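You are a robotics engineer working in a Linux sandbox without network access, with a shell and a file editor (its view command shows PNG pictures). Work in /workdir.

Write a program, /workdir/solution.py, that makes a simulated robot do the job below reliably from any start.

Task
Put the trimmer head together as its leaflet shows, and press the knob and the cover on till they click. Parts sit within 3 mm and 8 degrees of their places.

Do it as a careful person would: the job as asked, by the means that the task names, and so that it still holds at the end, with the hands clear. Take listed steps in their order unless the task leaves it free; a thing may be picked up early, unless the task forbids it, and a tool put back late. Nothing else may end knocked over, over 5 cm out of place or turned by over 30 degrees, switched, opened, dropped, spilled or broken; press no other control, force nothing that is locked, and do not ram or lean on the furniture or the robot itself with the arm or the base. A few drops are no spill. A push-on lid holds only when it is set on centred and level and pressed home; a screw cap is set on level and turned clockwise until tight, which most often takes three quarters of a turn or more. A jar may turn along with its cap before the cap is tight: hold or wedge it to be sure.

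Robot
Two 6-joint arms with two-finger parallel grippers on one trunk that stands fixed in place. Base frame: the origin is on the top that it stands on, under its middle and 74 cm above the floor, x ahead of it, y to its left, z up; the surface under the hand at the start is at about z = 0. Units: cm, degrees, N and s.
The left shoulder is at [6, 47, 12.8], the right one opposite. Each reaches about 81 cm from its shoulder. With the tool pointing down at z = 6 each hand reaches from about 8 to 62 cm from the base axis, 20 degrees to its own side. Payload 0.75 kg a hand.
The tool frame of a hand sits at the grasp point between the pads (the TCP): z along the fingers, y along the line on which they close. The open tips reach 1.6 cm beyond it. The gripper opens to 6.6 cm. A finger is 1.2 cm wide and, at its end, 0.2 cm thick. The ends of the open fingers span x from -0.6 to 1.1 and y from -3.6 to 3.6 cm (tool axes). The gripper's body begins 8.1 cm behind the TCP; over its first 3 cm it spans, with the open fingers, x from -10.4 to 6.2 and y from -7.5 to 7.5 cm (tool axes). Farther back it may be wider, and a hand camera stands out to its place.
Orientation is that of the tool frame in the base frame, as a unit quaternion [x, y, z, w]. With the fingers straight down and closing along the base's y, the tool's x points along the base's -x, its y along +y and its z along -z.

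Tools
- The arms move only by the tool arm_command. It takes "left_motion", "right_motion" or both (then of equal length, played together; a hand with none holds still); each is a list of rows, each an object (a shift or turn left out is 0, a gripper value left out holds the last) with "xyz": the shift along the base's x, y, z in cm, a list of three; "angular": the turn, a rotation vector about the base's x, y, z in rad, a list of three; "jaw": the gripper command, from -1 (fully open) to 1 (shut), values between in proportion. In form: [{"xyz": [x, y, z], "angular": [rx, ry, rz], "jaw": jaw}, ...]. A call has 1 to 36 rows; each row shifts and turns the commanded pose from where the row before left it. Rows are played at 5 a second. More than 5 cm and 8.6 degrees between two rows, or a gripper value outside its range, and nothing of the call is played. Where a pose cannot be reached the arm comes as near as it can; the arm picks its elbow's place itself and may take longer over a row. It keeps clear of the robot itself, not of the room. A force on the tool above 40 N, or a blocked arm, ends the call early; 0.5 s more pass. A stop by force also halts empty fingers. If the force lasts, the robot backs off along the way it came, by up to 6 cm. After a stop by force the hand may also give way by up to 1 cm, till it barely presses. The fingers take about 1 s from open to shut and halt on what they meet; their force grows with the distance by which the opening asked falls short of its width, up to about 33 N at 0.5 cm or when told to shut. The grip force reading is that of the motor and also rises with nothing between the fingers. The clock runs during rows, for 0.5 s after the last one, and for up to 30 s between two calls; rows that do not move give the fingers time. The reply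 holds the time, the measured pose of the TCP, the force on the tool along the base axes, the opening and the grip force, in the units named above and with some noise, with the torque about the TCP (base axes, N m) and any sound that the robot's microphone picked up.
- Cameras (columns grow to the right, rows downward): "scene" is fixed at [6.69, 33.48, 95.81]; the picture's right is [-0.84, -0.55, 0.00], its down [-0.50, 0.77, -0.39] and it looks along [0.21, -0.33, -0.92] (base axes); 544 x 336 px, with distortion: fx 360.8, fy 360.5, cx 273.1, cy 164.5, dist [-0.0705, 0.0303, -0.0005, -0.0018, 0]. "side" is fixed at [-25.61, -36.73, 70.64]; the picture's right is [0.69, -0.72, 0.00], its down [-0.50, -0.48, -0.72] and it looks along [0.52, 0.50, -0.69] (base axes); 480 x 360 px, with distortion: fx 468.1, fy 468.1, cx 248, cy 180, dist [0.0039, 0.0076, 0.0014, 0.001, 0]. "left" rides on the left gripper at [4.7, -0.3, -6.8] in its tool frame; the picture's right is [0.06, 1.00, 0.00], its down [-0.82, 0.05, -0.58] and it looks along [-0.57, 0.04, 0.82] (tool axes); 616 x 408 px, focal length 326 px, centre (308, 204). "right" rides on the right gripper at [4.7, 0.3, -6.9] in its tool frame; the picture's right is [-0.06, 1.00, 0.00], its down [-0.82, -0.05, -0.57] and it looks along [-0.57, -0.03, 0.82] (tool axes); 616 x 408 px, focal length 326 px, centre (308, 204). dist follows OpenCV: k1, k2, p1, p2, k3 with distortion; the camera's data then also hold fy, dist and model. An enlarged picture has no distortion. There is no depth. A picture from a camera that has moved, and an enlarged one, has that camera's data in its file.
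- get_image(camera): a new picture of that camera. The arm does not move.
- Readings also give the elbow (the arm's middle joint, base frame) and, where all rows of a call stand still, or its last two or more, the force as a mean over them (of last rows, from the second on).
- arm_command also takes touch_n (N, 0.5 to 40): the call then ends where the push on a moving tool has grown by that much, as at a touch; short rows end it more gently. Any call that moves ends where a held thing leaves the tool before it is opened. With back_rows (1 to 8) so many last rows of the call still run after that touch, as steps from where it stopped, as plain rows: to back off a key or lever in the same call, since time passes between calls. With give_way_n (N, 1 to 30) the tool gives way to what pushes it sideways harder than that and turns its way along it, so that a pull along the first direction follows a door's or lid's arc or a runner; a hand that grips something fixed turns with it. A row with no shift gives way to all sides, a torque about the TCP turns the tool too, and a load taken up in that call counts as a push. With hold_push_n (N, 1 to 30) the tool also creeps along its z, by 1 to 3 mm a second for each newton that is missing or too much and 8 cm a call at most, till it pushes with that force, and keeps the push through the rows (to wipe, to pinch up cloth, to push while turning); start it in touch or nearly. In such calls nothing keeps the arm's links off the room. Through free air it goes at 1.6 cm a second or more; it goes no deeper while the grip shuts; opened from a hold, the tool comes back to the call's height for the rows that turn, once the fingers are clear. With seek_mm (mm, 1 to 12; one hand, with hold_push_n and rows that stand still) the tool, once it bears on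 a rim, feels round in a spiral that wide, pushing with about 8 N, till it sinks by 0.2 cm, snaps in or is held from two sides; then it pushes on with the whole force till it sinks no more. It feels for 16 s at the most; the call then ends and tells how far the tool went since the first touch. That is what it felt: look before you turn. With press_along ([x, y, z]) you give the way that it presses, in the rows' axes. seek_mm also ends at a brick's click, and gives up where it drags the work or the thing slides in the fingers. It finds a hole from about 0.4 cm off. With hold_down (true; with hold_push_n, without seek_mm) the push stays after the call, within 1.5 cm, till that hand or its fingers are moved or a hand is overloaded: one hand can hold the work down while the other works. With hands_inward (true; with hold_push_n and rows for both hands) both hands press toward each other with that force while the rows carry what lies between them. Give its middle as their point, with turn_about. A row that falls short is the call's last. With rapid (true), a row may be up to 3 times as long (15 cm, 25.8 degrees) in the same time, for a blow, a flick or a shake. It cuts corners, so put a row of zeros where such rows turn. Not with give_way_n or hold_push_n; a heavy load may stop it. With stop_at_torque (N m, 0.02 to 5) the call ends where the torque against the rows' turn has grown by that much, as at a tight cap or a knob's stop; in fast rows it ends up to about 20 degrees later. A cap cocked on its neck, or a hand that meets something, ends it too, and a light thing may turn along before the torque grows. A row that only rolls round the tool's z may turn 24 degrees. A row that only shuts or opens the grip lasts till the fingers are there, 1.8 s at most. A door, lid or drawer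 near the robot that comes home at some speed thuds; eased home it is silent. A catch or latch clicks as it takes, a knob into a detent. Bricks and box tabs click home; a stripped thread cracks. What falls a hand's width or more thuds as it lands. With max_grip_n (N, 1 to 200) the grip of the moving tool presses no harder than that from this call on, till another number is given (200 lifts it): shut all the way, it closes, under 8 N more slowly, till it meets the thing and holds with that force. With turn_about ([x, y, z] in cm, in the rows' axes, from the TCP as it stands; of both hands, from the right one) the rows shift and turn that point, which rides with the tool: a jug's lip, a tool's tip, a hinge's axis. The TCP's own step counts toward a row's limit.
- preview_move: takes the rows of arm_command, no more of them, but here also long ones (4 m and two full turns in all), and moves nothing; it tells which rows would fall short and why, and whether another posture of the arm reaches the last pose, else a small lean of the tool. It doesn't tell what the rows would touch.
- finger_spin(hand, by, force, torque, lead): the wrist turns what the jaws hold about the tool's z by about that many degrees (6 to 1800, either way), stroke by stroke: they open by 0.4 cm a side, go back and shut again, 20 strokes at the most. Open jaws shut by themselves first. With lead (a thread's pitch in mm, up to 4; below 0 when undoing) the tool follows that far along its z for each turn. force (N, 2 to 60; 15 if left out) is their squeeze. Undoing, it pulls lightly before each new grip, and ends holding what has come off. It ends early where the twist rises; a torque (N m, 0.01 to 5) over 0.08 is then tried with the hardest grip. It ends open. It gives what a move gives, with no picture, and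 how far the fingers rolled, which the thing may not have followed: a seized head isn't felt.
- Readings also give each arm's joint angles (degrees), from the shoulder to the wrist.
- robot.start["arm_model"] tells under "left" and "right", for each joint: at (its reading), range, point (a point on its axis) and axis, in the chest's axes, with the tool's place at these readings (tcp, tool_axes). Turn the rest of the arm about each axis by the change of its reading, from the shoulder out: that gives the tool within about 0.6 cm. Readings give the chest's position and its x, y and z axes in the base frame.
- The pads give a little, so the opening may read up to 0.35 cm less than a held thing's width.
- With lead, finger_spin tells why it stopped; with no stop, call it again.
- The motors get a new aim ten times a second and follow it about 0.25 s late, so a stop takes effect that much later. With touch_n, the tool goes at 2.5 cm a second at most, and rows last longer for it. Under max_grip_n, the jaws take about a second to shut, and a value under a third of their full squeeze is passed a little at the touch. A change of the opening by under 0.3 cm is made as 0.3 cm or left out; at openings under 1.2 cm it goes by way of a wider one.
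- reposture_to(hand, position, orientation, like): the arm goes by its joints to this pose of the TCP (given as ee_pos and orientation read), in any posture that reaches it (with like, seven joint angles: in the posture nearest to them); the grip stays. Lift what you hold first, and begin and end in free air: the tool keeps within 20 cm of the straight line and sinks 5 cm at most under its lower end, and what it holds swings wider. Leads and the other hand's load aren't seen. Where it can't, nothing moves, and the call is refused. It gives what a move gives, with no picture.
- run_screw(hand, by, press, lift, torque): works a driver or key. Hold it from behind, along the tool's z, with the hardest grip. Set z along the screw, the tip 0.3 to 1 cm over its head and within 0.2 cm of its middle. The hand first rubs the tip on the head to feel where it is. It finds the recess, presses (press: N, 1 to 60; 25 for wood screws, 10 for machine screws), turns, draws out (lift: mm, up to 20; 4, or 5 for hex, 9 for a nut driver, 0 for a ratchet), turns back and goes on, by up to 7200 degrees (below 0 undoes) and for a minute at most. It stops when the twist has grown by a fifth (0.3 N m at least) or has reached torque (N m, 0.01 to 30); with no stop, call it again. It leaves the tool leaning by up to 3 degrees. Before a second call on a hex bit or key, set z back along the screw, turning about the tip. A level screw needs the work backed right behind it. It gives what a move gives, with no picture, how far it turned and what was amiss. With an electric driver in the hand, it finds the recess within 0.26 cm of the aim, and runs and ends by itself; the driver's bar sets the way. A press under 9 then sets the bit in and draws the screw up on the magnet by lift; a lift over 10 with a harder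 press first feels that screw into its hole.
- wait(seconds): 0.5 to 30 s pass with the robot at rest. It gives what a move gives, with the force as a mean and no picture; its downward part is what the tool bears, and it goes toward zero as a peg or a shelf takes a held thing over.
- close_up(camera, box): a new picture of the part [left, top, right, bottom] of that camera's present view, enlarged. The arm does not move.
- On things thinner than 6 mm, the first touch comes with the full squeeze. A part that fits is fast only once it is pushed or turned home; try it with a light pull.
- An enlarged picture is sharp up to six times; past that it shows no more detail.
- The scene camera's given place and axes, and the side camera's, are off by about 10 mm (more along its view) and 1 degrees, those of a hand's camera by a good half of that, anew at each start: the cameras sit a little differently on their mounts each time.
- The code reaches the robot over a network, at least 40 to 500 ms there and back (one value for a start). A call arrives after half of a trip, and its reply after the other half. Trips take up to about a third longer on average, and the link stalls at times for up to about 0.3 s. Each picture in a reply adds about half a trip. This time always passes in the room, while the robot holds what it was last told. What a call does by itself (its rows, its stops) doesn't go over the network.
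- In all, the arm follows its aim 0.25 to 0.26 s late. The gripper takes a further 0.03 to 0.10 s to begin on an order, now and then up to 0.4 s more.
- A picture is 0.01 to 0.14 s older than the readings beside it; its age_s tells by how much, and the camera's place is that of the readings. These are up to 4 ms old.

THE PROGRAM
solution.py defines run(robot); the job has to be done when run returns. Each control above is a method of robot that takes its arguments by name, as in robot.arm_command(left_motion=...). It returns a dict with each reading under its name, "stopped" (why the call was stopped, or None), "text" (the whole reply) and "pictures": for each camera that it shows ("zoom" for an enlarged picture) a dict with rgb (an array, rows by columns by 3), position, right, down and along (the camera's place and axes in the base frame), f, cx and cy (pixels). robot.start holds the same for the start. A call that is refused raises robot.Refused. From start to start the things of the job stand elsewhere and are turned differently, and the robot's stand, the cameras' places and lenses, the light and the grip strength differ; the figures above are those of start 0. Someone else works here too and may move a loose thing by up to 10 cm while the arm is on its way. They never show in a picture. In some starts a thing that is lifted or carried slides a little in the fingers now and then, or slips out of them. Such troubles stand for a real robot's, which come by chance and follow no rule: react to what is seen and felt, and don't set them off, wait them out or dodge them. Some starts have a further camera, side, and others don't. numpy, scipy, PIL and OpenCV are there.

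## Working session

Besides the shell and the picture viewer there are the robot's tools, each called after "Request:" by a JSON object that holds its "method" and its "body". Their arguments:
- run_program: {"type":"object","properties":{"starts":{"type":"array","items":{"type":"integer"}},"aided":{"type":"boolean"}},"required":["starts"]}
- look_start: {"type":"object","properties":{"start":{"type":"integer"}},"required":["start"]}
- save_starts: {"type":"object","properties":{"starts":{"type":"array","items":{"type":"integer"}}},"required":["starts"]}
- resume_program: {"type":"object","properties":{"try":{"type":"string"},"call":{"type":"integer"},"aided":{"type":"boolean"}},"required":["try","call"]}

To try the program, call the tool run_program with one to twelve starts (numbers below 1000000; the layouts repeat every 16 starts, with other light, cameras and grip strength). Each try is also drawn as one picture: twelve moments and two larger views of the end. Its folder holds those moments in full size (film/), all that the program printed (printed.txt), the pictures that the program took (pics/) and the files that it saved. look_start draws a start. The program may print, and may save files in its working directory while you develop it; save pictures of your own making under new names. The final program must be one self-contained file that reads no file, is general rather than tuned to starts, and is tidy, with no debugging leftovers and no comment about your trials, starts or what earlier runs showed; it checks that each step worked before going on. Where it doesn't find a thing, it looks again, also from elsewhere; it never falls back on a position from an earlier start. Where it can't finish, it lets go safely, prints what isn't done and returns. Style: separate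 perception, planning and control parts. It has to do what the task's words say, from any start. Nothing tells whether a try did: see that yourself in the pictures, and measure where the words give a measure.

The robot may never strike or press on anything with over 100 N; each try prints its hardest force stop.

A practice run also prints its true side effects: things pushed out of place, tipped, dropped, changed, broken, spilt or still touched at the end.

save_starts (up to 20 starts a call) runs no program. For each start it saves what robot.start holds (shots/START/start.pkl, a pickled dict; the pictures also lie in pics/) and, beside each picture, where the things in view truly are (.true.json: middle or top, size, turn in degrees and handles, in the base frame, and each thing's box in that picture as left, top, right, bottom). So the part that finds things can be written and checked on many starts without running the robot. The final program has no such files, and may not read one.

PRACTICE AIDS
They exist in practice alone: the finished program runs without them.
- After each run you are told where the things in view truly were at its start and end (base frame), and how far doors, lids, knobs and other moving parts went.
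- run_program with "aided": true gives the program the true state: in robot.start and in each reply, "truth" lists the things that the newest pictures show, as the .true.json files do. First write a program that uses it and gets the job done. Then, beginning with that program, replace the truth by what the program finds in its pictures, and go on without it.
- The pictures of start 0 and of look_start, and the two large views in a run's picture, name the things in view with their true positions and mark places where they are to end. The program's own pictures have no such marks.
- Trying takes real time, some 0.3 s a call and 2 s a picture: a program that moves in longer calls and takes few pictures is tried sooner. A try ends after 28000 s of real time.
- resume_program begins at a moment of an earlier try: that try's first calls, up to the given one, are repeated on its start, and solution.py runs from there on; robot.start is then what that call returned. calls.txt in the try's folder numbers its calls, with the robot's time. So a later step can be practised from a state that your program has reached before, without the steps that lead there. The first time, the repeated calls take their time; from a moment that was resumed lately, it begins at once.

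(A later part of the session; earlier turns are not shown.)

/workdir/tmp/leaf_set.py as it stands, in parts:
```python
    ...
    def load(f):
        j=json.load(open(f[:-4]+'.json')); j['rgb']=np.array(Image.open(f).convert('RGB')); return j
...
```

Request:
{"method": "run_program", "body": {"starts": [5,21,2,8,10,12], "aided": true}}

```text
start 5: the program ran to its end; ended at 552 s after 262 calls; force stops 0; side effects: none; picture: runs/042_start5/film.png
truly, at the start (base frame, cm): trimmer head housing middle [24.9, -1.3, 1.9], turned -89.0 degrees; line eyelet middle [7.3, 33.9, 0.9], turned -162.0 degrees; line eyelet middle [20.6, 29.6, 0.9], turned 68.0 degrees; drive hub middle [14.8, 12.7, 1.1], turned -58.0 degrees; bump spring middle [22.6, 10.1, 1.3], turned -134.0 degrees; wound spool middle [31.2, 19.5, 2.2], turned -58.0 degrees; bump knob middle [8.6, -3.6, 1.4], turned -91.0 degrees; spool cover middle [28.1, -16.3, 1.3], turned 67.0 degrees; trimmer head leaflet middle [52.6, 9.1, 13.3], turned -95.0 degrees
truly, at the end (base frame, cm): trimmer head housing middle [24.7, -1.2, 1.9], turned -89.0 degrees; line eyelet middle [24.7, 3.6, 2.9], turned -89.0 degrees; line eyelet middle [24.8, -6.1, 2.9], turned 91.0 degrees; drive hub middle [14.8, 12.7, 1.1], turned -58.0 degrees; bump spring middle [22.3, 10.0, 1.3], turned -134.0 degrees; wound spool middle [31.2, 19.5, 2.2], turned -58.0 degrees; bump knob middle [8.6, -3.6, 1.4], turned -91.0 degrees; spool cover middle [28.1, -16.3, 1.3], turned 67.0 degrees
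slant 162 lean 50; slant 162 lean 50; Taking a step up again: the eyelet is not where it was
slant 54 lean 30; slant 54 lean 30; slant 126 lean 40; slant 126 lean 40; Taking a step up again: the left arm stopped: out of reach
The trimmer head is together.
calls 263 clock 551.5 cpu 79 MB 322 zeros [-0.3  0.  -0.3  1.6 -0.7 -0.8] [-0.3 -0.1  0.   1.  -1.2 -2.8]

start 21: the program ran to its end; ended at 451 s after 239 calls; force stops 0; side effects: none; picture: runs/042_start21/film.png
truly, at the start (base frame, cm): trimmer head housing middle [24.9, -1.3, 1.9], turned -89.0 degrees; line eyelet middle [7.3, 33.9, 0.9], turned -162.0 degrees; line eyelet middle [20.6, 29.6, 0.9], turned 68.0 degrees; drive hub middle [14.8, 12.7, 1.1], turned -58.0 degrees; bump spring middle [22.6, 10.1, 1.3], turned -134.0 degrees; wound spool middle [31.2, 19.5, 2.2], turned -58.0 degrees; bump knob middle [8.6, -3.6, 1.4], turned -91.0 degrees; spool cover middle [28.1, -16.3, 1.3], turned 67.0 degrees; trimmer head leaflet middle [52.6, 9.1, 13.3], turned -95.0 degrees
truly, at the end (base frame, cm): trimmer head housing middle [24.8, -1.1, 1.9], turned -89.0 degrees; line eyelet middle [24.7, 3.7, 2.9], turned -89.0 degrees; line eyelet middle [24.9, -5.9, 2.9], turned -89.0 degrees; drive hub middle [14.8, 12.7, 1.1], turned -58.0 degrees; bump spring middle [22.6, 10.1, 1.3], turned -134.0 degrees; wound spool middle [31.2, 19.5, 2.2], turned -58.0 degrees; bump knob middle [8.6, -3.6, 1.4], turned -91.0 degrees; spool cover middle [28.1, -16.3, 1.3], turned 67.0 degrees
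slant 54 lean 30; slant 54 lean 30; slant 162 lean 40; slant 162 lean 40; slant 126 lean 30; slant 126 lean 30; Taking a step up again: the left arm stopped: out of reach
The trimmer head is together.
calls 240 clock 450.5 cpu 71 MB 327 zeros [-0.4  0.  -0.3  1.5 -0.7 -0.9] [-0.3  0.  -0.7  1.  -0.8 -1.9]

start 2: the program ran to its end; ended at 1697 s after 1001 calls; force stops 0; side effects: none; picture: runs/042_start2/film.png
truly, at the start (base frame, cm): trimmer head housing middle [27.5, 14.1, 1.9], turned 107.0 degrees; line eyelet middle [37.1, 15.0, 0.9], turned 150.0 degrees; line eyelet middle [17.0, 12.4, 0.9], turned 18.0 degrees; drive hub middle [9.1, 10.2, 1.1], turned 144.0 degrees; bump spring middle [39.4, 19.0, 1.3], turned 98.0 degrees; wound spool middle [24.4, 32.1, 2.2], turned -166.0 degrees; bump knob middle [11.5, -4.1, 1.4], turned 6.0 degrees; spool cover middle [36.9, -4.5, 1.3], turned 116.0 degrees; trimmer head leaflet middle [59.5, 15.7, 13.3], turned -96.0 degrees
truly, at the end (base frame, cm): trimmer head housing middle [27.6, 14.1, 1.9], turned 108.0 degrees; line eyelet middle [38.5, 18.6, 3.5], turned -175.0 degrees; line eyelet middle [29.1, 9.5, 2.9], turned 107.0 degrees; drive hub middle [9.1, 10.2, 1.1], turned 144.0 degrees; bump spring middle [39.2, 19.2, 1.3], turned 96.0 degrees; wound spool middle [24.4, 32.1, 2.2], turned -166.0 degrees; bump knob middle [11.5, -4.1, 1.4], turned 6.0 degrees; spool cover middle [36.9, -4.5, 1.3], turned 116.0 degrees; trimmer head leaflet middle [59.5, 15.7, 13.3], turned -96.0 degrees
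slant 126 lean 40; slant 126 lean 40; slant 126 lean 30; slant 126 lean 30; slant 36 lean 40; slant 36 lean 40; Taking a step up again: the eyelet slipped out of the fingers
slant 54 lean 40; slant 54 lean 40; Taking a step up again: the eyelet is not where it was
Taking a step up again: there is no way to take the eyelet
 "solution.py", line 1784, in advance
    if self.scout.seek():
       ~~~~~~~~~~~~~~~^^
  File "solution.py", line 1704, in seek
    for sight in self.sweep(parts, distances):
                 ~~~~~~~~~~^^^^^^^^^^^^^^^^^^
  File "solution.py", line 1578, in sweep
    sight = self.look_at(point, distances, arms, slant=15 * DEG)
  File "solution.py", line 1544, in look_at
    self.move(arm, tool, WIDEST)
    ~~~~~~~~~^^^^^^^^^^^^^^^^^^^
  File "solution.py", line 1534, in move
    arm.travel(corners, pace, opening)
    ~~~~~~~~~~^^^^^^^^^^^^^^^^^^^^^^^^
  File "solution.py", line 1454, in travel
    self.follow([angles for a, b in legs for angles in self.between(a, b, pace, easing=True)], opening, free)
    ~~~~~~~~~~~^^^^^^^^^^^^^^^^^^^^^^^^^^^^^^^^^^^^^^^^^^^^^^^^^^^^^^^^^^^^^^^^^^^^^^^^^^^^^^^^^^^^^^^^^^^^^^
  File "solution.py", line 2021, in _fo
    before, bias = a.angles, 0; _follow(a, path, opening, free)
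                                ~~~~~~~^^^^^^^^^^^^^^^^^^^^^^^^
  File "solution.py", line 1444, in follow
    self.play(aims + [aims[-1] + self.FLICK, aims[-1]], opening)
    ~~~~~~~~~^^^^^^^^^^^^^^^^^^^^^^^^^^^^^^^^^^^^^^^^^^^^^^^^^^^
  File "solution.py", line 2001, in g
    r = f(self, *a, **k); show(self, r, *a, **k); return r
                          ~~~~^^^^^^^^^^^^^^^^^^
  File "solution.py", line 2014, in _play
    if len(LOG.log) > LIMIT: raise RuntimeError('call limit')
                             ^^^^^^^^^^^^^^^^^^^^^^^^^^^^^^^^
RuntimeError: call limit

calls 1002 clock 1697.3 cpu 565 MB 354 zeros [ 0.2 -0.   0.3 -1.  -0.7 -1.2] [-0.2 -0.1  0.4  0.9 -1.3  1.8]

start 8: the program ran to its end; ended at 518 s after 260 calls; force stops 0; side effects: none; picture: runs/042_start8/film.png
truly, at the start (base frame, cm): trimmer head housing middle [32.0, 1.1, 1.9], turned 97.0 degrees; line eyelet middle [33.3, 29.2, 0.9], turned -65.0 degrees; line eyelet middle [24.3, 12.2, 0.9], turned -119.0 degrees; drive hub middle [21.5, -1.9, 1.1], turned -45.0 degrees; bump spring middle [21.5, 4.9, 1.3], turned -169.0 degrees; wound spool middle [42.1, 17.5, 2.2], turned 107.0 degrees; bump knob middle [27.1, -15.0, 1.4], turned -81.0 degrees; spool cover middle [39.9, -14.0, 1.3], turned 111.0 degrees; trimmer head leaflet middle [61.6, -4.5, 13.3], turned -85.0 degrees
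truly, at the end (base frame, cm): trimmer head housing middle [32.0, 1.2, 1.9], turned 97.0 degrees; line eyelet middle [31.3, 6.1, 2.9], turned -83.0 degrees; line eyelet middle [32.6, -3.5, 2.9], turned -82.0 degrees; drive hub middle [21.5, -1.9, 1.1], turned -45.0 degrees; bump spring middle [21.5, 4.9, 1.3], turned -169.0 degrees; wound spool middle [42.1, 17.5, 2.2], turned 107.0 degrees; bump knob middle [27.1, -15.0, 1.4], turned -81.0 degrees; spool cover middle [39.9, -14.0, 1.3], turned 111.0 degrees
slant 36 lean 40; slant 36 lean 40; Taking a step up again: the eyelet is not where it was
slant 162 lean 40; slant 162 lean 40; slant 36 lean 30; slant 36 lean 30; slant 126 lean 40; slant 126 lean 40; The trimmer head is together.
calls 261 clock 517.7 cpu 87 MB 326 zeros [-2.1 -0.1  0.1  5.9  0.8  0.1] [ 0.3  0.2  0.1 -0.3 -1.   3.6]

start 10: the program ran to its end; ended at 462 s after 259 calls; force stops 0; side effects: none; picture: runs/042_start10/film.png
truly, at the start (base frame, cm): trimmer head housing middle [28.8, 11.1, 1.9], turned -78.0 degrees; line eyelet middle [19.6, 10.0, 0.9], turned 81.0 degrees; line eyelet middle [39.2, 27.7, 0.9], turned 120.0 degrees; drive hub middle [28.5, 20.6, 1.1], turned -24.0 degrees; bump spring middle [15.5, 0.9, 1.3], turned 40.0 degrees; wound spool middle [19.9, 36.8, 2.2], turned 112.0 degrees; bump knob middle [39.1, -9.1, 1.4], turned 68.0 degrees; spool cover middle [25.1, -24.4, 1.5], turned -37.0 degrees; trimmer head leaflet middle [58.7, 10.3, 13.3], turned -96.0 degrees
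truly, at the end (base frame, cm): trimmer head housing middle [28.6, 11.2, 1.9], turned -77.0 degrees; line eyelet middle [29.7, 6.5, 2.9], turned 103.0 degrees; line eyelet middle [27.5, 15.9, 2.9], turned -77.0 degrees; drive hub middle [28.5, 20.6, 1.1], turned -24.0 degrees; bump spring middle [15.5, 0.9, 1.3], turned 40.0 degrees; wound spool middle [19.9, 36.8, 2.2], turned 112.0 degrees; bump knob middle [39.1, -9.1, 1.4], turned 68.0 degrees; spool cover middle [25.1, -24.4, 1.5], turned -37.0 degrees
slant 144 lean 40; slant 144 lean 40; slant 18 lean 40; slant 18 lean 40; slant 18 lean 30; slant 18 lean 30; slant 144 lean 30; slant 144 lean 30; The trimmer head is together.
calls 260 clock 461.8 cpu 75 MB 330 zeros [ 0.4 -0.4 -0.2 -1.3  0.8  0.6] [-0.1 -0.1  0.1  0.2  0.4  2.4]

start 12: the program ran to its end; ended at 648 s after 316 calls; force stops 0; side effects: none; picture: runs/042_start12/film.png
truly, at the start (base frame, cm): trimmer head housing middle [34.1, 4.0, 1.9], turned -91.0 degrees; line eyelet middle [28.0, -10.7, 0.9], turned 64.0 degrees; line eyelet middle [18.0, 14.3, 0.9], turned -79.0 degrees; drive hub middle [14.3, 19.4, 1.1], turned 172.0 degrees; bump spring middle [32.1, -6.5, 1.3], turned -105.0 degrees; wound spool middle [24.2, 29.4, 2.2], turned 172.0 degrees; bump knob middle [11.5, -12.2, 1.4], turned 117.0 degrees; spool cover middle [50.2, -23.8, 1.3], turned -173.0 degrees; trimmer head leaflet middle [61.3, 8.5, 13.3], turned -72.0 degrees
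truly, at the end (base frame, cm): trimmer head housing middle [34.1, 3.9, 1.9], turned -91.0 degrees; line eyelet middle [34.0, -0.9, 2.9], turned -91.0 degrees; line eyelet middle [34.2, 8.7, 2.9], turned 89.0 degrees; drive hub middle [14.3, 19.4, 1.1], turned 172.0 degrees; bump spring middle [32.1, -6.5, 1.3], turned -105.0 degrees; wound spool middle [24.2, 29.4, 2.2], turned 172.0 degrees; bump knob middle [11.5, -12.2, 1.4], turned 117.0 degrees; spool cover middle [50.2, -23.8, 1.3], turned -173.0 degrees
slant 162 lean 40; slant 162 lean 40; slant 144 lean 40; slant 144 lean 40; Taking a step up again: the eyelet is not in the fingers as it should be
slant 144 lean 50; slant 144 lean 50; slant 36 lean 30; slant 36 lean 30; Taking a step up again: the eyelet is not where it was
The trimmer head is together.
calls 317 clock 648.1 cpu 92 MB 346 zeros [-0.6 -0.1 -0.1  3.2 -1.4 -2.2] [ 0.1 -0.1  0.1 -1.7 -0.   0.1]
```

```bash
cd /workdir && grep -n "SETBACK" runs/042_start2/notes.txt | head -5; awk '/TAKE/{c++} c>=4' runs/042_start2/notes.txt | head -110 | cut -c1-170
```

```text
130:[158] SETBACK the eyelet slipped out of the fingers
577:[409] SETBACK the eyelet is not where it was
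1205:[756] SETBACK there is no way to take the eyelet
[342] TAKE left eyelet   cpu 191
[343]     l 17r tip [42.39 14.81  8.14] w6.61 [-6.4, 3.0, 1.1]  
[345]   find#353 l eyelet TRAC 0.76 n213 at [41.96 10.34 -0.03] yaw 29.6 d [-0.01 -0.02 -0.03] [ 0.  -0.  -0.1]
[346]     l 7r tip [41.98 10.41  2.73] w3.19 [-7.6, 5.2, 0.4]  
[348]   find#354 l eyelet TRAC 0.81 n259 at [41.96 10.36 -0.03] yaw 29.6 d [ 0.    0.02 -0.03] [ 0.1 -0.1  0. ]
[349]     l 6r tip [42.11 10.3   1.08] w3.19 [1.4, -1.5, 3.1]  
[350]     l 3r tip [41.93 10.42  1.01] w3.19 [-2.2, 1.7, 0.0]  
[352]   find#355 l eyelet TRAC 0.78 n323 at [41.98 10.35 -0.  ] yaw 29.6 d [ 0.01 -0.01 -0.  ] [ 0.2 -0.1  0. ]
[353]     l 6r tip [42.04 10.27  1.09] w0.87 [1.3, -1.1, 0.6]  
[355]   find#356 l eyelet TRAC 0.78 n193 at [42.03  9.95 -0.05] yaw -5.7 d [ 0.05 -0.4  -0.05] [ -0.1  -0.  -35.4]
[356]     l 5r tip [42.05 10.27  2.38] w0.87 [2.8, -2.5, -3.8]  part [42.03  9.95  1.29] t0.0 y-5.7 
[356] PUT left  cpu 194
[357]     l 25r tip [33.25 23.83  2.83] w0.87 [1.9, -1.1, 3.2]  part [33.06 23.93  1.72] t5.4 y-119.9 
[359]   find#357 l eyelet HELD 0.77 n173 at [32.98 23.99  1.7 ] yaw -119.9 d [-0.03  0.08 -0.03] [ 0.1 -0.1  0. ]
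[359]   find#358 l eyelet HELD 0.77 n174 at [32.98 23.99  1.7 ] yaw -119.9 d [-0.03  0.08 -0.02] [ 0.1 -0.1  0. ]
[360]     l 6r tip [33.2  23.72  1.66] w0.87 [-0.2, 0.2, 2.0]  part [32.98 23.89  0.52] t5.4 y-119.9 
[361]     l 7r tip [33.25 23.67  1.14] w0.87 [-3.3, 2.3, 2.1]  part [33.03 23.84  0.01] t5.5 y-119.9 
[361] LET_GO left cpu 195
[362]     l 6r tip [33.26 23.7   1.16] w2.26 [-3.2, 2.0, 0.1]  
[363]     l 6r tip [33.27 23.66  3.05] w2.26 [0.2, -0.6, -4.6]  
[364]     l 13r tip [29.66 26.24 23.03] w6.61 [0.0, 0.5, -3.0]  
[365] SCAN left cpu 195
[366]   find#359 l eyelet REST 0.52 n160 at [39.57 19.13  0.  ] yaw 144.2 d [ 0.57 -0.62  0.  ] [  0.    0.  144.2]
[367]   find#360 l eyelet REST 0.80 n187 at [32.97 23.89 -0.02] yaw 59.7 d [-0.03 -0.11 -0.02] [ 0.   0.  59.7]
[367] TAKE left eyelet   cpu 197
[368]     l 8r tip [33.03 23.88  9.99] w6.61 [0.7, -0.2, 3.9]  
[370]   find#361 l eyelet TRAC 0.82 n145 at [32.99 23.88 -0.03] yaw 59.9 d [ 0.02 -0.01 -0.03] [0.  0.  0.2]
[371]     l 7r tip [33.06 23.82  2.85] w2.99 [1.2, -0.9, 1.8]  
[373]   find#362 l eyelet TRAC 0.80 n211 at [32.99 23.85 -0.03] yaw 59.9 d [-0.   -0.03 -0.03] [ 0.   0.  -0.1]
[374]     l 7r tip [32.96 23.89  0.58] w2.99 [-1.1, 0.8, 1.5]  
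[376]   find#363 l eyelet TRAC 0.82 n272 at [32.96 23.86 -0.02] yaw 59.9 d [-0.03  0.01 -0.02] [ 0.1 -0.   0.1]
[377]     l 6r tip [33.   23.98  0.51] w0.87 [2.3, -1.3, 3.6]  
[379]   find#364 l eyelet TRAC 0.80 n241 at [33.05 23.96 -0.02] yaw 59.7 d [ 0.09  0.1  -0.02] [ 0.  -0.  -0.2]
[380]     l 5r tip [32.96 24.05  1.96] w0.87 [-1.8, 2.2, -4.5]  part [33.01 24.03  1.45] t0.2 y59.9 
[380] FIT left  cpu 198
[380] PEER left  cpu 198
[381]     l 17r tip [29.03  9.62  6.74] w0.87 [-4.8, 7.7, -1.2]  part [29.09  9.64  6.23] t0.1 y107.0 
[383]   find#365 l eyelet HELD 0.80 n219 at [29.16  9.69  6.18] yaw 107.2 d [ 0.05  0.05 -0.03] [-0.1  0.4  0.2]
[383]   find#366 l eyelet HELD 0.80 n219 at [29.16  9.69  6.18] yaw 107.2 d [ 0.05  0.05 -0.03] [-0.1  0.4  0.2]
[384]   find#367 l housing TRAC 0.84 n331 at [27.69 14.26  0.02] yaw -72.7 d [0.03 0.   0.02] [0.1 0.  0. ]
[385]     l 3r tip [28.97  9.52  6.75] w0.87 [2.2, -3.0, -1.6]  part [29.07  9.59  6.21] t0.1 y107.6 
[386]     l 6r tip [28.97  9.51  5.11] w0.87 [0.6, -1.0, 3.8]  part [29.07  9.58  4.57] t0.1 y107.3 
[388]   find#368 l eyelet HELD 0.83 n198 at [29.08  9.55  4.58] yaw 107.3 d [-0.  0. -0.] [ 0.1  0.1 -0. ]
[388]   find#369 l eyelet HELD 0.83 n198 at [29.08  9.55  4.58] yaw 107.3 d [-0.  0. -0.] [ 0.1  0.1 -0. ]
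[389]   find#370 l housing TRAC 0.83 n346 at [27.67 14.24  0.03] yaw -72.7 d [-0.02 -0.02  0.03] [ 0.1  0.  -0. ]
[390]     l 5r tip [29.    9.51  4.61] w0.87 [0.2, -0.2, 1.4]  part [29.1   9.59  4.07] t0.1 y107.2 
[391]     l 6r tip [29.04  9.46  4.37] w0.87 [1.2, -1.2, 2.8]  part [29.14  9.53  3.83] t0.1 y107.2 
[392]     l 6r tip [29.07  9.49  4.14] w0.87 [1.3, -2.1, 1.1]  part [29.17  9.56  3.6 ] t0.2 y107.3 
[393]     l 6r tip [29.08  9.45  3.85] w0.87 [0.5, -0.4, 2.3]  part [29.18  9.52  3.31] t0.2 y107.2 
[394]     l 6r tip [29.06  9.51  3.53] w0.87 [0.4, -1.3, 3.5]  part [29.16  9.58  2.99] t0.2 y107.0 
[395]     l 6r tip [29.06  9.5   3.07] w0.87 [0.2, -0.6, 1.4]  part [29.16  9.57  2.53] t0.1 y107.2 
[396]     l 6r tip [29.06  9.49  2.74] w0.87 [-0.4, -0.3, 2.9]  part [29.16  9.57  2.2 ] t0.1 y107.5 
[398]   find#371 l eyelet HELD 0.80 n177 at [29.15  9.55  2.18] yaw 107.3 d [-0.01 -0.01 -0.03] [-0.4  0.3 -0.2]
[398]   find#372 l eyelet HELD 0.79 n177 at [29.14  9.55  2.19] yaw 107.3 d [-0.01 -0.01 -0.02] [-0.3  0.3 -0.2]
[398]   find#373 l housing TRAC 0.80 n264 at [27.68 14.2   0.05] yaw -72.8 d [ 0.01 -0.03  0.05] [ 0.1  0.  -0. ]
[398] PUSH_HOME left  cpu 201
[399]     l 4r tip [29.04  9.65  2.51] w0.87 [-0.3, 0.8, 3.1]  part [29.15  9.71  1.96] t0.3 y107.0 
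[400]     l 4r tip [29.14  9.56  2.52] w0.87 [4.0, -4.9, 0.2]  part [29.25  9.62  1.97] t0.2 y106.9 
[400] LET_GO left cpu 201
[401]     l 6r tip [29.19  9.51  2.51] w2.29 [0.7, -2.6, -1.1]  
[402]     l 7r tip [29.33  9.39  5.09] w2.29 [4.4, -5.2, -2.8]  
[402] SITS left eyelet cpu 201
[403]     l 16r tip [25.82 15.52 12.48] w6.55 [3.9, -9.1, 0.4]  
[405]   find#374 l housing TRAC 0.80 n704 at [27.71 14.26  0.01] yaw -72.5 d [0.03 0.06 0.01] [0.  0.  0.3]
[406]   find#375 l eyelet SEAT 0.80 n244 at [29.21  9.58  1.95] yaw 107.3 d [ 0.04 -0.06 -0.05] [-0.1  0.2 -0.2]
[406] TAKE left eyelet   cpu 204
[407]     l 14r tip [31.2  -1.01  7.14] w6.55 [-10.0, 17.4, -3.1]  
[409]   find#376 l eyelet PROP 0.11 n198 at [32.23 -1.88  0.12] yaw 11.9 d [ 1.49 -1.11 -0.22] [ 2.7 -2.6 -3. ]
[409] SETBACK the eyelet is not where it was
[409] RECOVER cpu 204
[410]     l 6r tip [31.2  -1.04  7.15] w6.55 [-9.1, 14.1, -2.7]  
[411]     l 7r tip [31.19 -1.01 10.14] w6.55 [-9.1, 16.7, -3.9]  
[412]     r 6r tip [ 27.86 -47.08  26.44] w6.61 [0.6, -0.5, -0.2]  
[413]     l 29r tip [27.72 47.01 26.45] w6.55 [5.1, -1.4, 3.6]  
[414]     r 18r tip [28.69 -4.53 24.28] w6.61 [-5.6, -11.2, -7.1]  
[415] SCAN right cpu 205
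[416]   find#377 r eyelet REST 0.42 n164 at [ 8.76 11.27 -0.  ] yaw 132.0 d [ 0.01  0.52 -0.  ] [ -0.  -0. 132.]
[417]   find#378 r eyelet REST 0.51 n158 at [39.4  19.33  0.  ] yaw 9.1 d [0.4  0.83 0.  ] [0.  0.  9.1]
[418]   find#379 r eyelet REST 0.55 n153 at [39.77 21.14  0.03] yaw 7.5 d [-0.23 -0.61  0.03] [-0.   0.1  7.5]
[419]   find#380 r eyelet REST 0.49 n172 at [23.49 28.65 -0.01] yaw 91.0 d [-0.76  0.9  -0.01] [ 0.  0. 91.]
[420]   find#381 r eyelet REST 0.22 n190 at [35.33 -2.31 -0.  ] yaw 137.7 d [ 1.08 -1.06 -0.  ] [ -0.    0.  137.7]
[421]   find#382 r eyelet REST 0.31 n197 at [41.03 -2.46  0.  ] yaw 28.6 d [ 0.78 -0.96  0.  ] [-0.   0.  28.6]
[422]   find#383 r eyelet REST 0.23 n188 at [39.99 -5.25  0.  ] yaw 161.0 d [-0.26  1.75  0.  ] [ -0.   0. 161.]
[423]   find#384 r eyelet REST 0.38 n180 at [33.01 -6.76 -0.01] yaw 26.5 d [-0.99  0.74 -0.01] [-0.  -0.  26.5]
[423] OVERVIEW cpu 208
[424]     r 24r tip [ 27.64 -46.88  26.41] w6.61 [4.9, 1.0, 2.3]  
[427]     l 21r tip [11.52 20.76 20.03] w6.55 [2.3, -1.4, 2.2]  
[428] SCAN left cpu 209
[429]   find#385 l eyelet REST 0.37 n211 at [8.98 9.66 0.03] yaw 58.2 d [-0.02 -0.34  0.03] [ 0.   0.  58.2]
[430]   find#386 l eyelet REST 0.30 n217 at [11.86 -2.23 -0.  ] yaw 90.2 d [-0.14 -0.48 -0.  ] [ 0.  -0.  90.2]
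[431]   find#387 l eyelet REST 0.31 n213 at [12.91 -2.64  0.02] yaw 51.9 d [-0.59  0.86  0.02] [ 0.  -0.  51.9]
[432]   find#388 l eyelet REST 0.35 n176 at [ 8.98 10.4  -0.01] yaw 62.8 d [-1.27 -1.6  -0.01] [-0.   0.  62.8]
[433]   find#389 l eyelet REST 0.30 n208 at [10.99 -2.37  0.02] yaw 111.3 d [0.74 0.88 0.02] [  0.   -0.  111.3]
[434]     l 21r tip [41.29 44.23 23.09] w6.55 [-7.8, 0.2, -4.8]  
[435] SCAN left cpu 211
[436]     l 6r tip [32.92 45.62 23.2 ] w6.55 [6.9, -1.3, 3.9]  
[437] SCAN left cpu 212
[438]   find#390 l eyelet REST 0.56 n205 at [39.22 19.56  0.  ] yaw 109.7 d [ 0.22 -0.19  0.  ] [ -0.    0.  109.7]
[439]     l 8r tip [21.03 53.07 23.23] w6.55 [3.8, 0.2, 3.7]  
[440] SCAN left cpu 213
[441]     l 16r tip [35.8  20.41 23.17] w6.55 [-5.7, 4.7, -3.5]  
[442] SCAN left cpu 214
[443]   find#391 l eyelet REST 0.50 n192 at [39.19 18.47  0.02] yaw 4.2 d [-0.31 -0.53  0.02] [0.  0.1 4.2]
[444]   find#392 l eyelet REST 0.38 n117 at [41.11 -1.85  0.  ] yaw 19.3 d [-0.14  1.9   0.  ] [-0.   0.  19.3]
[445]   find#393 l eyelet REST 0.39 n166 at [41.07 -1.87 -0.  ] yaw 22.8 d [ 0.57 -0.37 -0.  ] [-0.   0.  22.8]
[446]   find#394 l eyelet REST 0.51 n66 at [39.73 -5.1   0.  ] yaw 19.3 d [-2.02  0.9   0.  ] [-0.   0.  19.3]
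[447]   find#395 l eyelet REST 0.29 n174 at [40.21 -0.71 -0.  ] yaw 42.5 d [ 0.96 -1.21 -0.  ] [-0.   0.  42.5]
[448]     l 12r tip [16.13 33.51 23.15] w6.55 [3.0, -2.4, 3.8]  
[449] SCAN left cpu 217
[450]   find#396 l eyelet REST 0.56 n159 at [39.37 19.4  -0.01] yaw 127.9 d [ 0.62 -0.1  -0.01] [ -0.    0.  127.9]
```

```bash
cd /workdir && grep -B14 -A8 "SETBACK the left arm stopped" runs/042_start5/notes.txt runs/042_start21/notes.txt | cut -c25-190; python3 - <<'EOF'
import pickle
for d in('042_start5','042_start21'):
    L=pickle.load(open(f'/workdir/runs/{d}/log.pkl','rb'))
    for i,e in enumerate(L):
        if 'out of reach' in e['r'].get('text',''): print(i,L[i-1]['r'].get('left_joint angles'),e['r']['left_joint angles'],len(e['kw']['left_motion']),e['r']['text'][:500])
EOF
```

```text
t-[175]     l 4r tip [25.14 -5.98  2.56] w0.87 [-4.0, 10.5, 2.5]  part [25.16 -5.94  1.92] t0.4 y91.0 
t-[176]     l 4r tip [25.22 -6.18  2.62] w0.87 [4.5, -10.4, 1.1]  part [25.24 -6.15  1.98] t0.2 y91.0 
t-[176] LET_GO left cpu 55
t-[177]     l 6r tip [25.22 -6.19  2.53] w2.26 [3.6, -10.9, 0.6]  
t-[178]     l 6r tip [25.17 -6.23  5.  ] w2.26 [2.1, -6.9, -2.5]  
t-[178] SITS left eyelet cpu 55
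t-[179]     l 15r tip [24.24  0.9  13.16] w6.6 [0.9, -3.9, -2.3]  
t-[181]   find#62 l housing TRAC 0.83 n716 at [25.09 -1.26  0.01] yaw -89.0 d [-0.04  0.04  0.01] [-0.  -0.1  0. ]
t-[182]   find#63 l eyelet SEAT 0.80 n233 at [25.2  -6.19  1.92] yaw 90.7 d [ 0.02 -0.08 -0.08] [ 0.1  0.5 -0.3]
t-[182] OVERVIEW cpu 60
t-[183]     l 27r tip [27.72 47.02 26.49] w6.6 [0.9, -1.3, 0.5]  
t-[185] TAKE left eyelet   cpu 62
t-[186]     l 15r tip [11.55 31.13  8.13] w6.6 [1.8, -1.3, 2.6]  
t-[188]   find#64 l eyelet TRAC 0.74 n208 at [ 7.7  33.91 -0.05] yaw 18.0 d [ 0.04  0.03 -0.05] [ 0. -0. -0.]
t:[189] SETBACK the left arm stopped: out of reach
t-[189] RECOVER cpu 62
t-[190]     l 6r tip [ 8.23 33.49  3.29] w4.59 [0.6, 0.8, 3.1]  
t-[191]     l 7r tip [ 8.01 33.74  6.09] w4.59 [-0.4, 1.4, -3.3]  
t-[192]     r 6r tip [ 27.49 -47.16  26.42] w6.6 [-0.8, 0.0, -0.3]  
t-[192] OVERVIEW cpu 64
t-[193]     l 16r tip [27.4  47.38 26.25] w4.59 [-1.2, 0.4, -3.3]  
t-[195] TAKE left eyelet   cpu 66
t-[196]     l 15r tip [ 9.65 31.16  8.79] w6.6 [0.3, -0.2, 2.5]  

xt-[157]     l 4r tip [25.16 -6.22  2.43] w0.88 [-0.5, 3.2, 3.8]  part [25.21 -6.14  1.95] t0.3 y-88.4 
xt-[158]     l 4r tip [25.18 -6.12  2.47] w0.88 [-3.9, 9.1, -1.9]  part [25.22 -6.05  1.99] t0.4 y-88.3 
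xt-[158] LET_GO left cpu 48
xt-[159]     l 6r tip [25.15 -6.11  2.5 ] w2.29 [-1.6, 3.5, -0.8]  
xt-[160]     l 7r tip [25.1  -6.09  5.09] w2.29 [3.4, -11.9, -0.4]  
xt-[160] SITS left eyelet cpu 48
xt-[161]     l 15r tip [23.7   1.44 14.18] w6.61 [4.4, -8.5, 0.3]  
xt-[163]   find#48 l housing TRAC 0.81 n719 at [25.11 -1.19  0.01] yaw -88.6 d [0.05 0.22 0.01] [-0.1 -0.1 -0.8]
xt-[164]   find#49 l eyelet SEAT 0.80 n231 at [25.23 -6.11  1.92] yaw -88.6 d [ 0.   -0.07 -0.08] [ 0.  -0.   0.1]
xt-[164] OVERVIEW cpu 52
xt-[165]     l 27r tip [27.68 47.06 26.49] w6.61 [4.1, -0.9, 3.6]  
xt-[167] TAKE left eyelet   cpu 54
xt-[168]     l 14r tip [10.65 31.7   8.87] w6.61 [0.7, -0.3, 1.5]  
xt-[170]   find#50 l eyelet TRAC 0.78 n197 at [ 7.74 33.89 -0.07] yaw 18.2 d [ 0.01  0.06 -0.07] [ 0.1 -0.  -0. ]
xt:[171] SETBACK the left arm stopped: out of reach
xt-[171] RECOVER cpu 54
xt-[172]     l 6r tip [ 8.22 33.4   3.79] w4.61 [1.1, -0.4, 2.7]  
xt-[173]     l 7r tip [ 7.92 33.69  6.58] w4.61 [-0.6, 2.3, -3.5]  
xt-[174]     r 6r tip [ 27.52 -47.02  26.42] w6.61 [-0.2, -0.1, 0.1]  
xt-[174] OVERVIEW cpu 56
xt-[175]     l 15r tip [27.28 47.34 26.1 ] w4.61 [-3.6, -1.5, -4.7]  
xt-[177] TAKE left eyelet   cpu 58
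xt-[178]     l 15r tip [ 9.61 31.16  8.83] w6.61 [-0.6, 0.0, 1.3]  
188 None [58.4, 0.7, 0.0, 139.3, 12.7, 78.9, 15.0] 7 clock: 418.9
left_ee_pos: [9.4, 33.32, 4.48]
left_orientation: [0.295, 0.892, 0.122, -0.322]
left_contact_force: [1.8, 0.0, 2.7]
left_ft_torque: [0.16, 0.0, 0.01]
left_gripper_width: 3.19
left_gripper_force: 0.1
left_joint angles: [58.4, 0.7, 0.0, 139.3, 12.7, 78.9, 15.0]
left_elbow: [9.3, 41.61, 42.69]
left hand out of reach, approached as far as the arm can: row 4 (row 4: the arm would meet the robot's body; short by 0.4 cm and 0.0 degrees)
right_ee_pos: [27.39, -47.25, 28.04]
right_orientatio
170 None [61.2, -8.4, 0.0, 142.7, 11.1, 74.6, 19.2] 7 clock: 349.7
left_ee_pos: [9.31, 33.31, 5.15]
left_orientation: [0.3, 0.917, 0.097, -0.243]
left_contact_force: [0.9, -0.5, 3.6]
left_ft_torque: [0.14, -0.01, -0.02]
left_gripper_width: 3.2
left_gripper_force: 0.1
left_joint angles: [61.2, -8.4, 0.0, 142.7, 11.1, 74.6, 19.2]
left_elbow: [6.7, 45.7, 43.39]
left hand out of reach, approached as far as the arm can: row 4 (row 4: the arm would meet the robot's body; short by 0.7 cm and 0.0 degrees)
right_ee_pos: [27.32, -47.13, 28.48]
right_orientat
```

```bash
cd /workdir && sed -n 100,175p runs/042_start2/notes.txt | cut -c1-170; grep -n "eyelet \(REST\|PROP\) 0.[6-9]" runs/042_start2/notes.txt | cut -c1-150 | head -40
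```

```text
[126]     l 5r tip [37.19 15.23  2.14] w0.87 [0.8, -1.7, -4.4]  part [37.25 14.69  1.32] t0.2 y-174.6 
[126] PUT left  cpu 44
[128]     l 33r tip [36.19 22.04  2.4 ] w0.87 [-2.5, 2.8, 2.1]  part [35.92 22.51  1.58] t0.3 y30.2 
[130]   find#37 l eyelet HELD 0.79 n183 at [35.88 22.6   1.55] yaw 30.2 d [ 0.02  0.08 -0.03] [ 0.4 -0.2  0.1]
[130]   find#38 l eyelet HELD 0.79 n183 at [35.88 22.6   1.55] yaw 30.2 d [ 0.02  0.08 -0.03] [ 0.4 -0.2  0.1]
[131]     l 5r tip [36.32 21.83  1.46] w0.87 [-0.1, -0.5, 2.4]  part [36.06 22.37  0.6 ] t0.4 y30.2 
[132]     l 8r tip [36.3  21.82  0.82] w0.87 [5.3, -5.9, 7.4]  part [36.04 22.36 -0.04] t0.4 y30.0 
[132] LET_GO left cpu 45
[133]     l 6r tip [36.22 21.9   0.9 ] w2.26 [-4.8, 4.7, 0.2]  
[134]     l 6r tip [36.21 21.9   2.92] w2.26 [-1.2, 1.7, -5.1]  
[135]     l 13r tip [32.77 24.76 22.82] w6.61 [0.8, -0.6, -3.8]  
[136] SCAN left cpu 45
[137]   find#39 l eyelet REST 0.59 n190 at [39.36 19.31 -0.01] yaw 132.7 d [-0.14  0.06 -0.01] [ -0.   -0.  132.7]
[138]   find#40 l eyelet REST 0.44 n71 at [39.03 -4.4  -0.  ] yaw 21.7 d [-2.22  0.6  -0.  ] [-0.   0.  21.7]
[139]   find#41 l eyelet REST 0.40 n112 at [41.02 -1.82 -0.  ] yaw 20.5 d [ 1.27 -1.07 -0.  ] [ 0.  -0.  20.5]
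[140]   find#42 l eyelet REST 0.79 n186 at [35.95 22.47 -0.03] yaw 30.3 d [-0.05 -0.28 -0.03] [ 0.  -0.1 30.3]
[140] OVERVIEW cpu 49
[141]     l 13r tip [27.74 47.   26.46] w6.61 [5.5, -0.7, 4.2]  
[143] TAKE left eyelet   cpu 52
[144]     l 13r tip [37.68 26.62  8.1 ] w6.61 [-3.7, 0.2, -0.4]  
[146]   find#43 l eyelet TRAC 0.78 n210 at [35.91 22.44 -0.02] yaw 30.3 d [-0.04 -0.03 -0.02] [ 0. -0. -0.]
[147]     l 7r tip [35.98 22.41  2.89] w3.19 [1.6, 0.2, 2.7]  
[149]   find#44 l eyelet TRAC 0.82 n257 at [35.93 22.41 -0.01] yaw 30.3 d [ 0.03 -0.03 -0.01] [ 0.  -0.1 -0. ]
[150]     l 6r tip [36.04 22.43  0.85] w3.19 [3.1, -0.4, 2.8]  
[151]     l 3r tip [36.   22.42  0.87] w3.19 [-0.6, 0.0, 0.0]  
[153]   find#45 l eyelet TRAC 0.77 n332 at [35.96 22.43 -0.01] yaw 30.3 d [ 0.02  0.02 -0.01] [ 0.1 -0.2 -0. ]
[154]     l 6r tip [36.   22.42  0.87] w2.06 [2.6, -0.3, -0.2]  
[156]   find#46 l eyelet TRAC 0.80 n286 at [35.99 22.41  0.  ] yaw 30.0 d [ 0.03 -0.02  0.  ] [ 0.1 -0.1 -0.3]
[157]     l 5r tip [35.98 22.39  2.27] w2.06 [-2.7, 1.5, -3.2]  part [35.97 22.38  1.4 ] t0.2 y30.0 
[157] PUT left  cpu 55
[158] SETBACK the eyelet slipped out of the fingers
[158] RECOVER cpu 55
[159]     l 6r tip [38.81 17.76  2.55] w2.49 [2.5, -3.3, -0.1]  
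[160]     l 7r tip [38.79 17.8   5.32] w2.49 [-1.0, 2.4, -4.2]  
[161]     r 6r tip [ 27.48 -47.05  26.5 ] w6.61 [0.4, 0.4, -0.2]  
[161] RUMMAGE eyelet cpu 55
[162]     l 11r tip [24.92 17.93 11.92] w6.61 [5.0, -7.5, 0.6]  
[164]   find#47 l housing TRAC 0.82 n675 at [27.67 14.26  0.01] yaw -72.8 d [-0.    0.    0.01] [ 0.  -0.1 -0.1]
[165]   find#48 l eyelet PROP 0.36 n221 at [28.94 10.17  1.72] yaw -70.9 d [-0.17  0.55 -0.28] [ 5.6 -0.9  1.9]
[166]   find#49 l eyelet PROP 0.37 n208 at [26.18 19.05  2.69] yaw -72.4 d [-0.05  0.16  0.69] [ 0.6 -3.3  0.4]
[167]   find#50 l eyelet REST 0.29 n213 at [28.67 10.39  0.43] yaw 106.9 d [ 0.14 -1.1   0.03] [ -0.    0.  106.9]
[167]   find#51 l eyelet PROP 0.36 n154 at [28.8   9.7   1.17] yaw 103.6 d [ 0.27 -1.79  0.37] [ -1.1   9.4 103.4]
[167]   find#52 l eyelet REST 0.27 n220 at [27.99  9.81  1.38] yaw 107.6 d [ 0.36 -1.68  0.5 ] [89.2 13.8 13.8]
[168]   find#53 l eyelet REST 0.19 n214 at [29.87 10.85  0.4 ] yaw 118.5 d [-0.36 -2.06 -0.  ] [  0.   -0.  118.5]
[168]   find#54 l eyelet PROP 0.26 n123 at [32.31 12.36  0.91] yaw 158.5 d [ 2.07 -0.55  0.11] [ -9.1  -0.2 158.3]
[168]   find#55 l eyelet REST 0.22 n113 at [32.35 11.51  0.89] yaw 68.5 d [ 3.02 -1.4   0.  ] [ 0.   0.  68.5]
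[169]   find#56 l eyelet REST 0.19 n82 at [32.95 14.71  0.4 ] yaw 1.8 d [ 2.52 -0.41 -0.  ] [-0.  -0.   1.8]
[169]   find#57 l eyelet PROP 0.31 n135 at [32.53 15.31  1.27] yaw 11.6 d [2.1  0.2  0.47] [ -2.1 -11.9  11.6]
[169]   find#58 l eyelet REST 0.17 n122 at [32.41 15.89  1.4 ] yaw 13.4 d [2.87 0.77 0.51] [ 75.1 -59.3 -59.3]
[170]   find#59 l eyelet REST 0.17 n67 at [29.37 18.57  0.4 ] yaw 64.6 d [0.35 1.74 0.  ] [-0.   0.  64.6]
[170]   find#60 l eyelet PROP 0.24 n92 at [29.2  18.67  1.64] yaw 67.9 d [0.18 1.84 0.84] [-0.3  1.6 67.9]
[170]   find#61 l eyelet REST 0.15 n105 at [28.53 18.98  1.4 ] yaw 69.9 d [0.41 2.15 0.51] [ 89.  -15.8 -15.8]
[171]   find#62 l eyelet REST 0.35 n145 at [26.7  18.79  0.41] yaw 106.9 d [-0.11  1.76  0.01] [  0.1  -0.1 106.9]
[171]   find#63 l eyelet PROP 0.26 n176 at [26.24 18.85  1.66] yaw 108.1 d [-0.57  1.82  0.86] [  7.8  -9.8 107.7]
[171]   find#64 l eyelet REST 0.22 n157 at [27.19 17.58  0.89] yaw 106.8 d [ 1.28  0.55 -0.  ] [ -0.    0.  106.8]
[172]   find#65 l eyelet REST 0.20 n61 at [23.18 15.62  0.4 ] yaw 163.3 d [-1.92  0.01 -0.  ] [ -0.    0.  163.3]
[172]   find#66 l eyelet PROP 0.30 n203 at [26.77 15.8   2.64] yaw 34.1 d [1.67 0.19 1.84] [12.8  0.3 33.9]
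[172]   find#67 l eyelet REST 0.28 n95 at [23.03 15.37  1.4 ] yaw 157.6 d [-1.17 -0.24  0.51] [78.4 52.6 52.6]
[173]   find#68 l eyelet REST 0.28 n137 at [23.35 12.99  0.4 ] yaw 9.8 d [-1.55 -0.41 -0.  ] [-0.   0.   9.8]
[173]   find#69 l eyelet PROP 0.34 n154 at [23.4  13.28  1.86] yaw 16.6 d [-1.5  -0.12  1.06] [ 0.9  6.1 16.6]
[173]   find#70 l eyelet REST 0.27 n186 at [23.14 14.21  1.4 ] yaw 20.2 d [-0.86  0.81  0.52] [ 77.7 -54.2 -54.2]
[174]   find#71 l eyelet REST 0.19 n31 at [26.07  9.23  0.4 ] yaw 70.8 d [-0.24 -2.46  0.  ] [-0.   0.  70.8]
[174]   find#72 l eyelet PROP 0.23 n160 at [26.01 10.1   1.99] yaw 78.7 d [-0.31 -1.59  1.19] [-10.3  -1.2  78.5]
[174]   find#73 l eyelet REST 0.25 n98 at [26.03  8.41  0.89] yaw 79.0 d [ 0.62 -3.28  0.  ] [-0. -0. 79.]
[175]     l 7r tip [36.58 19.43 17.94] w6.61 [-5.7, 3.1, -2.3]  
[176] SCAN left cpu 70
[177]   find#74 l eyelet REST 0.51 n182 at [39.44 19.49 -0.01] yaw 68.6 d [-0.06  0.49 -0.01] [-0.   0.  68.6]
[177]   find#75 l eyelet PROP 0.79 n202 at [38.75 18.73  2.27] yaw 5.1 d [-0.75 -0.27  1.87] [ 0.3 -0.   5.1]
[177]   find#76 l eyelet REST 0.53 n218 at [38.94 20.    1.01] yaw 59.9 d [0.34 1.   0.52] [ 87.7 -23.5 -23.5]
[178]   find#77 l eyelet REST 0.38 n190 at [41.1  -1.94  0.  ] yaw 18.8 d [ 0.35 -0.44  0.  ] [-0.   0.  18.8]
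[178]   find#78 l eyelet PROP 0.39 n197 at [40.9  -1.31  0.89] yaw 18.6 d [0.15 0.19 0.49] [-6.9 -1.  18.6]
[178]   find#79 l eyelet REST 0.33 n193 at [40.68 -1.4   1.  ] yaw 26.7 d [0.83 0.1  0.51] [ 79.9 -49.3 -49.3]
[179]   find#80 l eyelet REST 0.39 n183 at [41.09 -1.9  -0.01] yaw 18.7 d [-0.41  1.85 -0.01] [-0.   0.  18.7]
[179]   find#81 l eyelet PROP 0.41 n173 at [41.26 -2.4  -0.36] yaw 18.5 d [-0.24  1.35 -0.76] [-4.4 -0.7 18.5]
[179]   find#82 l eyelet REST 0.33 n195 at [40.68 -1.4   1.  ] yaw 26.4 d [0.08 2.35 0.51] [ 79.8 -49.5 -49.5]
[180]   find#83 l eyelet REST 0.24 n52 at [27.22  9.16 -0.  ] yaw 78.3 d [-0.28 -1.34 -0.  ] [-0.   0.  78.3]
50:[68]   find#17 l eyelet REST 0.62 n201 at [39.4  19.14  0.01] yaw 165.7 d [-0.35  0.14  0.01] [ -0.   -0.  165.7]
53:[71]   find#20 l eyelet REST 0.80 n194 at [37.24 15.17 -0.02] yaw 149.5 d [-0.01  0.17 -0.02] [ -0.1   0.  149.5]
60:[78]   find#23 l eyelet REST 0.73 n181 at [17.16 12.48 -0.01] yaw 17.4 d [-0.09 -0.02 -0.01] [-0.  -0.  17.4]
88:[110]   find#32 l eyelet REST 0.80 n185 at [41.97 10.36 -0.02] yaw 29.7 d [-0.03 -0.14 -0.02] [ 0.  -0.1 29.7]
115:[140]   find#42 l eyelet REST 0.79 n186 at [35.95 22.47 -0.03] yaw 30.3 d [-0.05 -0.28 -0.03] [ 0.  -0.1 30.3]
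167:[177]   find#75 l eyelet PROP 0.79 n202 at [38.75 18.73  2.27] yaw 5.1 d [-0.75 -0.27  1.87] [ 0.3 -0.   5.1]
179:[181]   find#87 l eyelet PROP 0.76 n66 at [40.77 -6.54  0.59] yaw 19.5 d [-1.23 -0.54  0.19] [ 0.   5.4 19.4]
202:[195]   find#102 l eyelet PROP 0.77 n213 at [38.73 18.78  2.37] yaw 5.2 d [-1.02 -0.22  1.97] [0.2 0.  5.2]
237:[212]   find#129 l eyelet PROP 0.79 n228 at [38.77 18.72  2.47] yaw 4.9 d [-0.23 -1.03  2.07] [-0.1 -0.5  4.9]
243:[214]   find#135 l eyelet PROP 0.80 n229 at [38.79 18.72  2.45] yaw 5.0 d [-1.96  0.47  2.05] [-0.  -0.4  5. ]
389:[284]   find#255 l eyelet PROP 0.79 n210 at [38.73 18.79  2.45] yaw 5.3 d [-1.02 -0.21  2.05] [ 0.1 -0.   5.3]
421:[303]   find#279 l eyelet PROP 0.78 n223 at [38.73 18.78  2.52] yaw 5.2 d [-1.27 -0.22  2.12] [ 0.3 -0.4  5.2]
499:[337]   find#345 l eyelet PROP 0.79 n229 at [38.72 18.74  2.54] yaw 5.2 d [-0.03 -1.01  2.14] [-0.  -0.3  5.2]
505:[339]   find#351 l eyelet PROP 0.76 n74 at [30.74 -0.77  0.34] yaw 14.7 d [-1.51  1.23 -0.06] [ 4.4  5.6 14.7]
532:[367]   find#360 l eyelet REST 0.80 n187 at [32.97 23.89 -0.02] yaw 59.7 d [-0.03 -0.11 -0.02] [ 0.   0.  59.7]
672:[504]   find#434 l eyelet REST 0.62 n145 at [40.04 19.18 -0.01] yaw 45.6 d [-0.71  1.18 -0.01] [-0.  -0.  45.6]
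676:[508]   find#435 r eyelet REST 0.77 n29 at [ 28.27 -16.81   0.  ] yaw 116.7 d [-1.23  1.69  0.  ] [  0.   -0.  116.7]
713:[528]   find#464 r eyelet PROP 0.78 n194 at [38.8  19.02  2.43] yaw 5.4 d [-0.2   0.52  2.03] [-0.2 -0.1  5.4]
714:[528]   find#465 r eyelet REST 0.62 n192 at [40.4  19.41  0.48] yaw 162.7 d [ 2.3   0.91 -0.01] [ -0.    0.  162.7]
715:[529]   find#466 r eyelet REST 0.61 n196 at [24.58 28.69  0.02] yaw 90.8 d [-0.42  1.19  0.02] [-0.   0.  90.8]
716:[529]   find#467 r eyelet PROP 0.63 n162 at [24.5  28.34  0.24] yaw 93.0 d [-0.5   0.84 -0.16] [ 2.   4.8 93. ]
719:[530]   find#470 r eyelet PROP 0.81 n193 at [38.81 19.03  2.42] yaw 5.5 d [-1.44 -3.47  2.02] [-0.2 -0.1  5.5]
720:[530]   find#471 r eyelet REST 0.61 n192 at [40.64 19.85  0.49] yaw 160.1 d [ 1.29 -2.65  0.  ] [  0.   -0.  160.1]
775:[559]   find#512 l eyelet PROP 0.80 n198 at [38.83 18.6   2.46] yaw 5.2 d [ 0.08 -0.9   2.06] [ 0.  -0.4  5.2]
776:[559]   find#513 l eyelet REST 0.67 n173 at [39.32 18.29  0.49] yaw 57.3 d [ 1.47 -1.21  0.  ] [-0.  -0.  57.3]
784:[562]   find#521 l eyelet PROP 0.79 n194 at [38.88 18.57  2.42] yaw 5.1 d [-3.12  2.32  2.02] [-0.1 -0.5  5.1]
790:[564]   find#527 l eyelet PROP 0.80 n198 at [38.89 18.57  2.43] yaw 5.0 d [-2.11  0.07  2.03] [-0.1 -0.4  5. ]
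791:[564]   find#528 l eyelet REST 0.65 n173 at [39.29 18.31  0.49] yaw 56.9 d [-0.81 -0.19 -0.  ] [ 0.  -0.  56.9]
827:[583]   find#554 l eyelet PROP 0.81 n150 at [38.64 18.68  2.06] yaw 5.2 d [-0.36  0.43  1.66] [ 1.2 -0.3  5.2]
830:[584]   find#557 l eyelet PROP 0.66 n168 at [39.38 19.36  0.62] yaw 40.6 d [-0.12 -1.14  0.22] [-11.    4.6  40.4]
983:[659]   find#682 l eyelet PROP 0.84 n39 at [48.28 31.28  1.18] yaw 54.2 d [-1.72 -0.72  0.78] [-3.1  4.3 54.2]
991:[663]   find#688 l eyelet PROP 0.78 n218 at [38.7  18.79  2.5 ] yaw 5.1 d [-1.05 -0.46  2.1 ] [ 0.2 -0.4  5.1]
1013:[673]   find#706 l eyelet PROP 0.77 n194 at [38.73 18.79  2.6 ] yaw 5.1 d [ 0.23 -0.46  2.2 ] [-0.1 -0.7  5.1]
1085:[701]   find#772 l eyelet PROP 0.80 n224 at [38.71 18.73  2.53] yaw 5.2 d [-0.04 -1.02  2.13] [-0.1 -0.4  5.2]
1086:[701]   find#773 l eyelet REST 0.62 n225 at [39.17 19.89  1.02] yaw 61.8 d [1.32 0.14 0.53] [ 88.  -22.1 -22.1]
1088:[702]   find#775 l eyelet PROP 0.77 n43 at [30.76 -1.3   0.34] yaw 14.8 d [-1.49  0.7  -0.06] [ 0.3  5.  14.8]
1094:[704]   find#781 l eyelet PROP 0.79 n258 at [38.7  18.73  2.54] yaw 5.2 d [-2.05  0.23  2.14] [ 0.  -0.3  5.2]
1095:[704]   find#782 l eyelet REST 0.60 n232 at [39.18 19.89  1.01] yaw 61.3 d [-0.67  1.39  0.52] [ 87.9 -22.5 -22.5]
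1147:[729]   find#826 l eyelet PROP 0.77 n201 at [38.58 18.64  2.16] yaw 4.8 d [-0.17  0.89  1.76] [1.  1.3 4.8]
1148:[729]   find#827 l eyelet REST 0.62 n215 at [40.12 18.69  0.47] yaw 166.1 d [ 2.27  0.94 -0.01] [  0.    0.  166.1]
```

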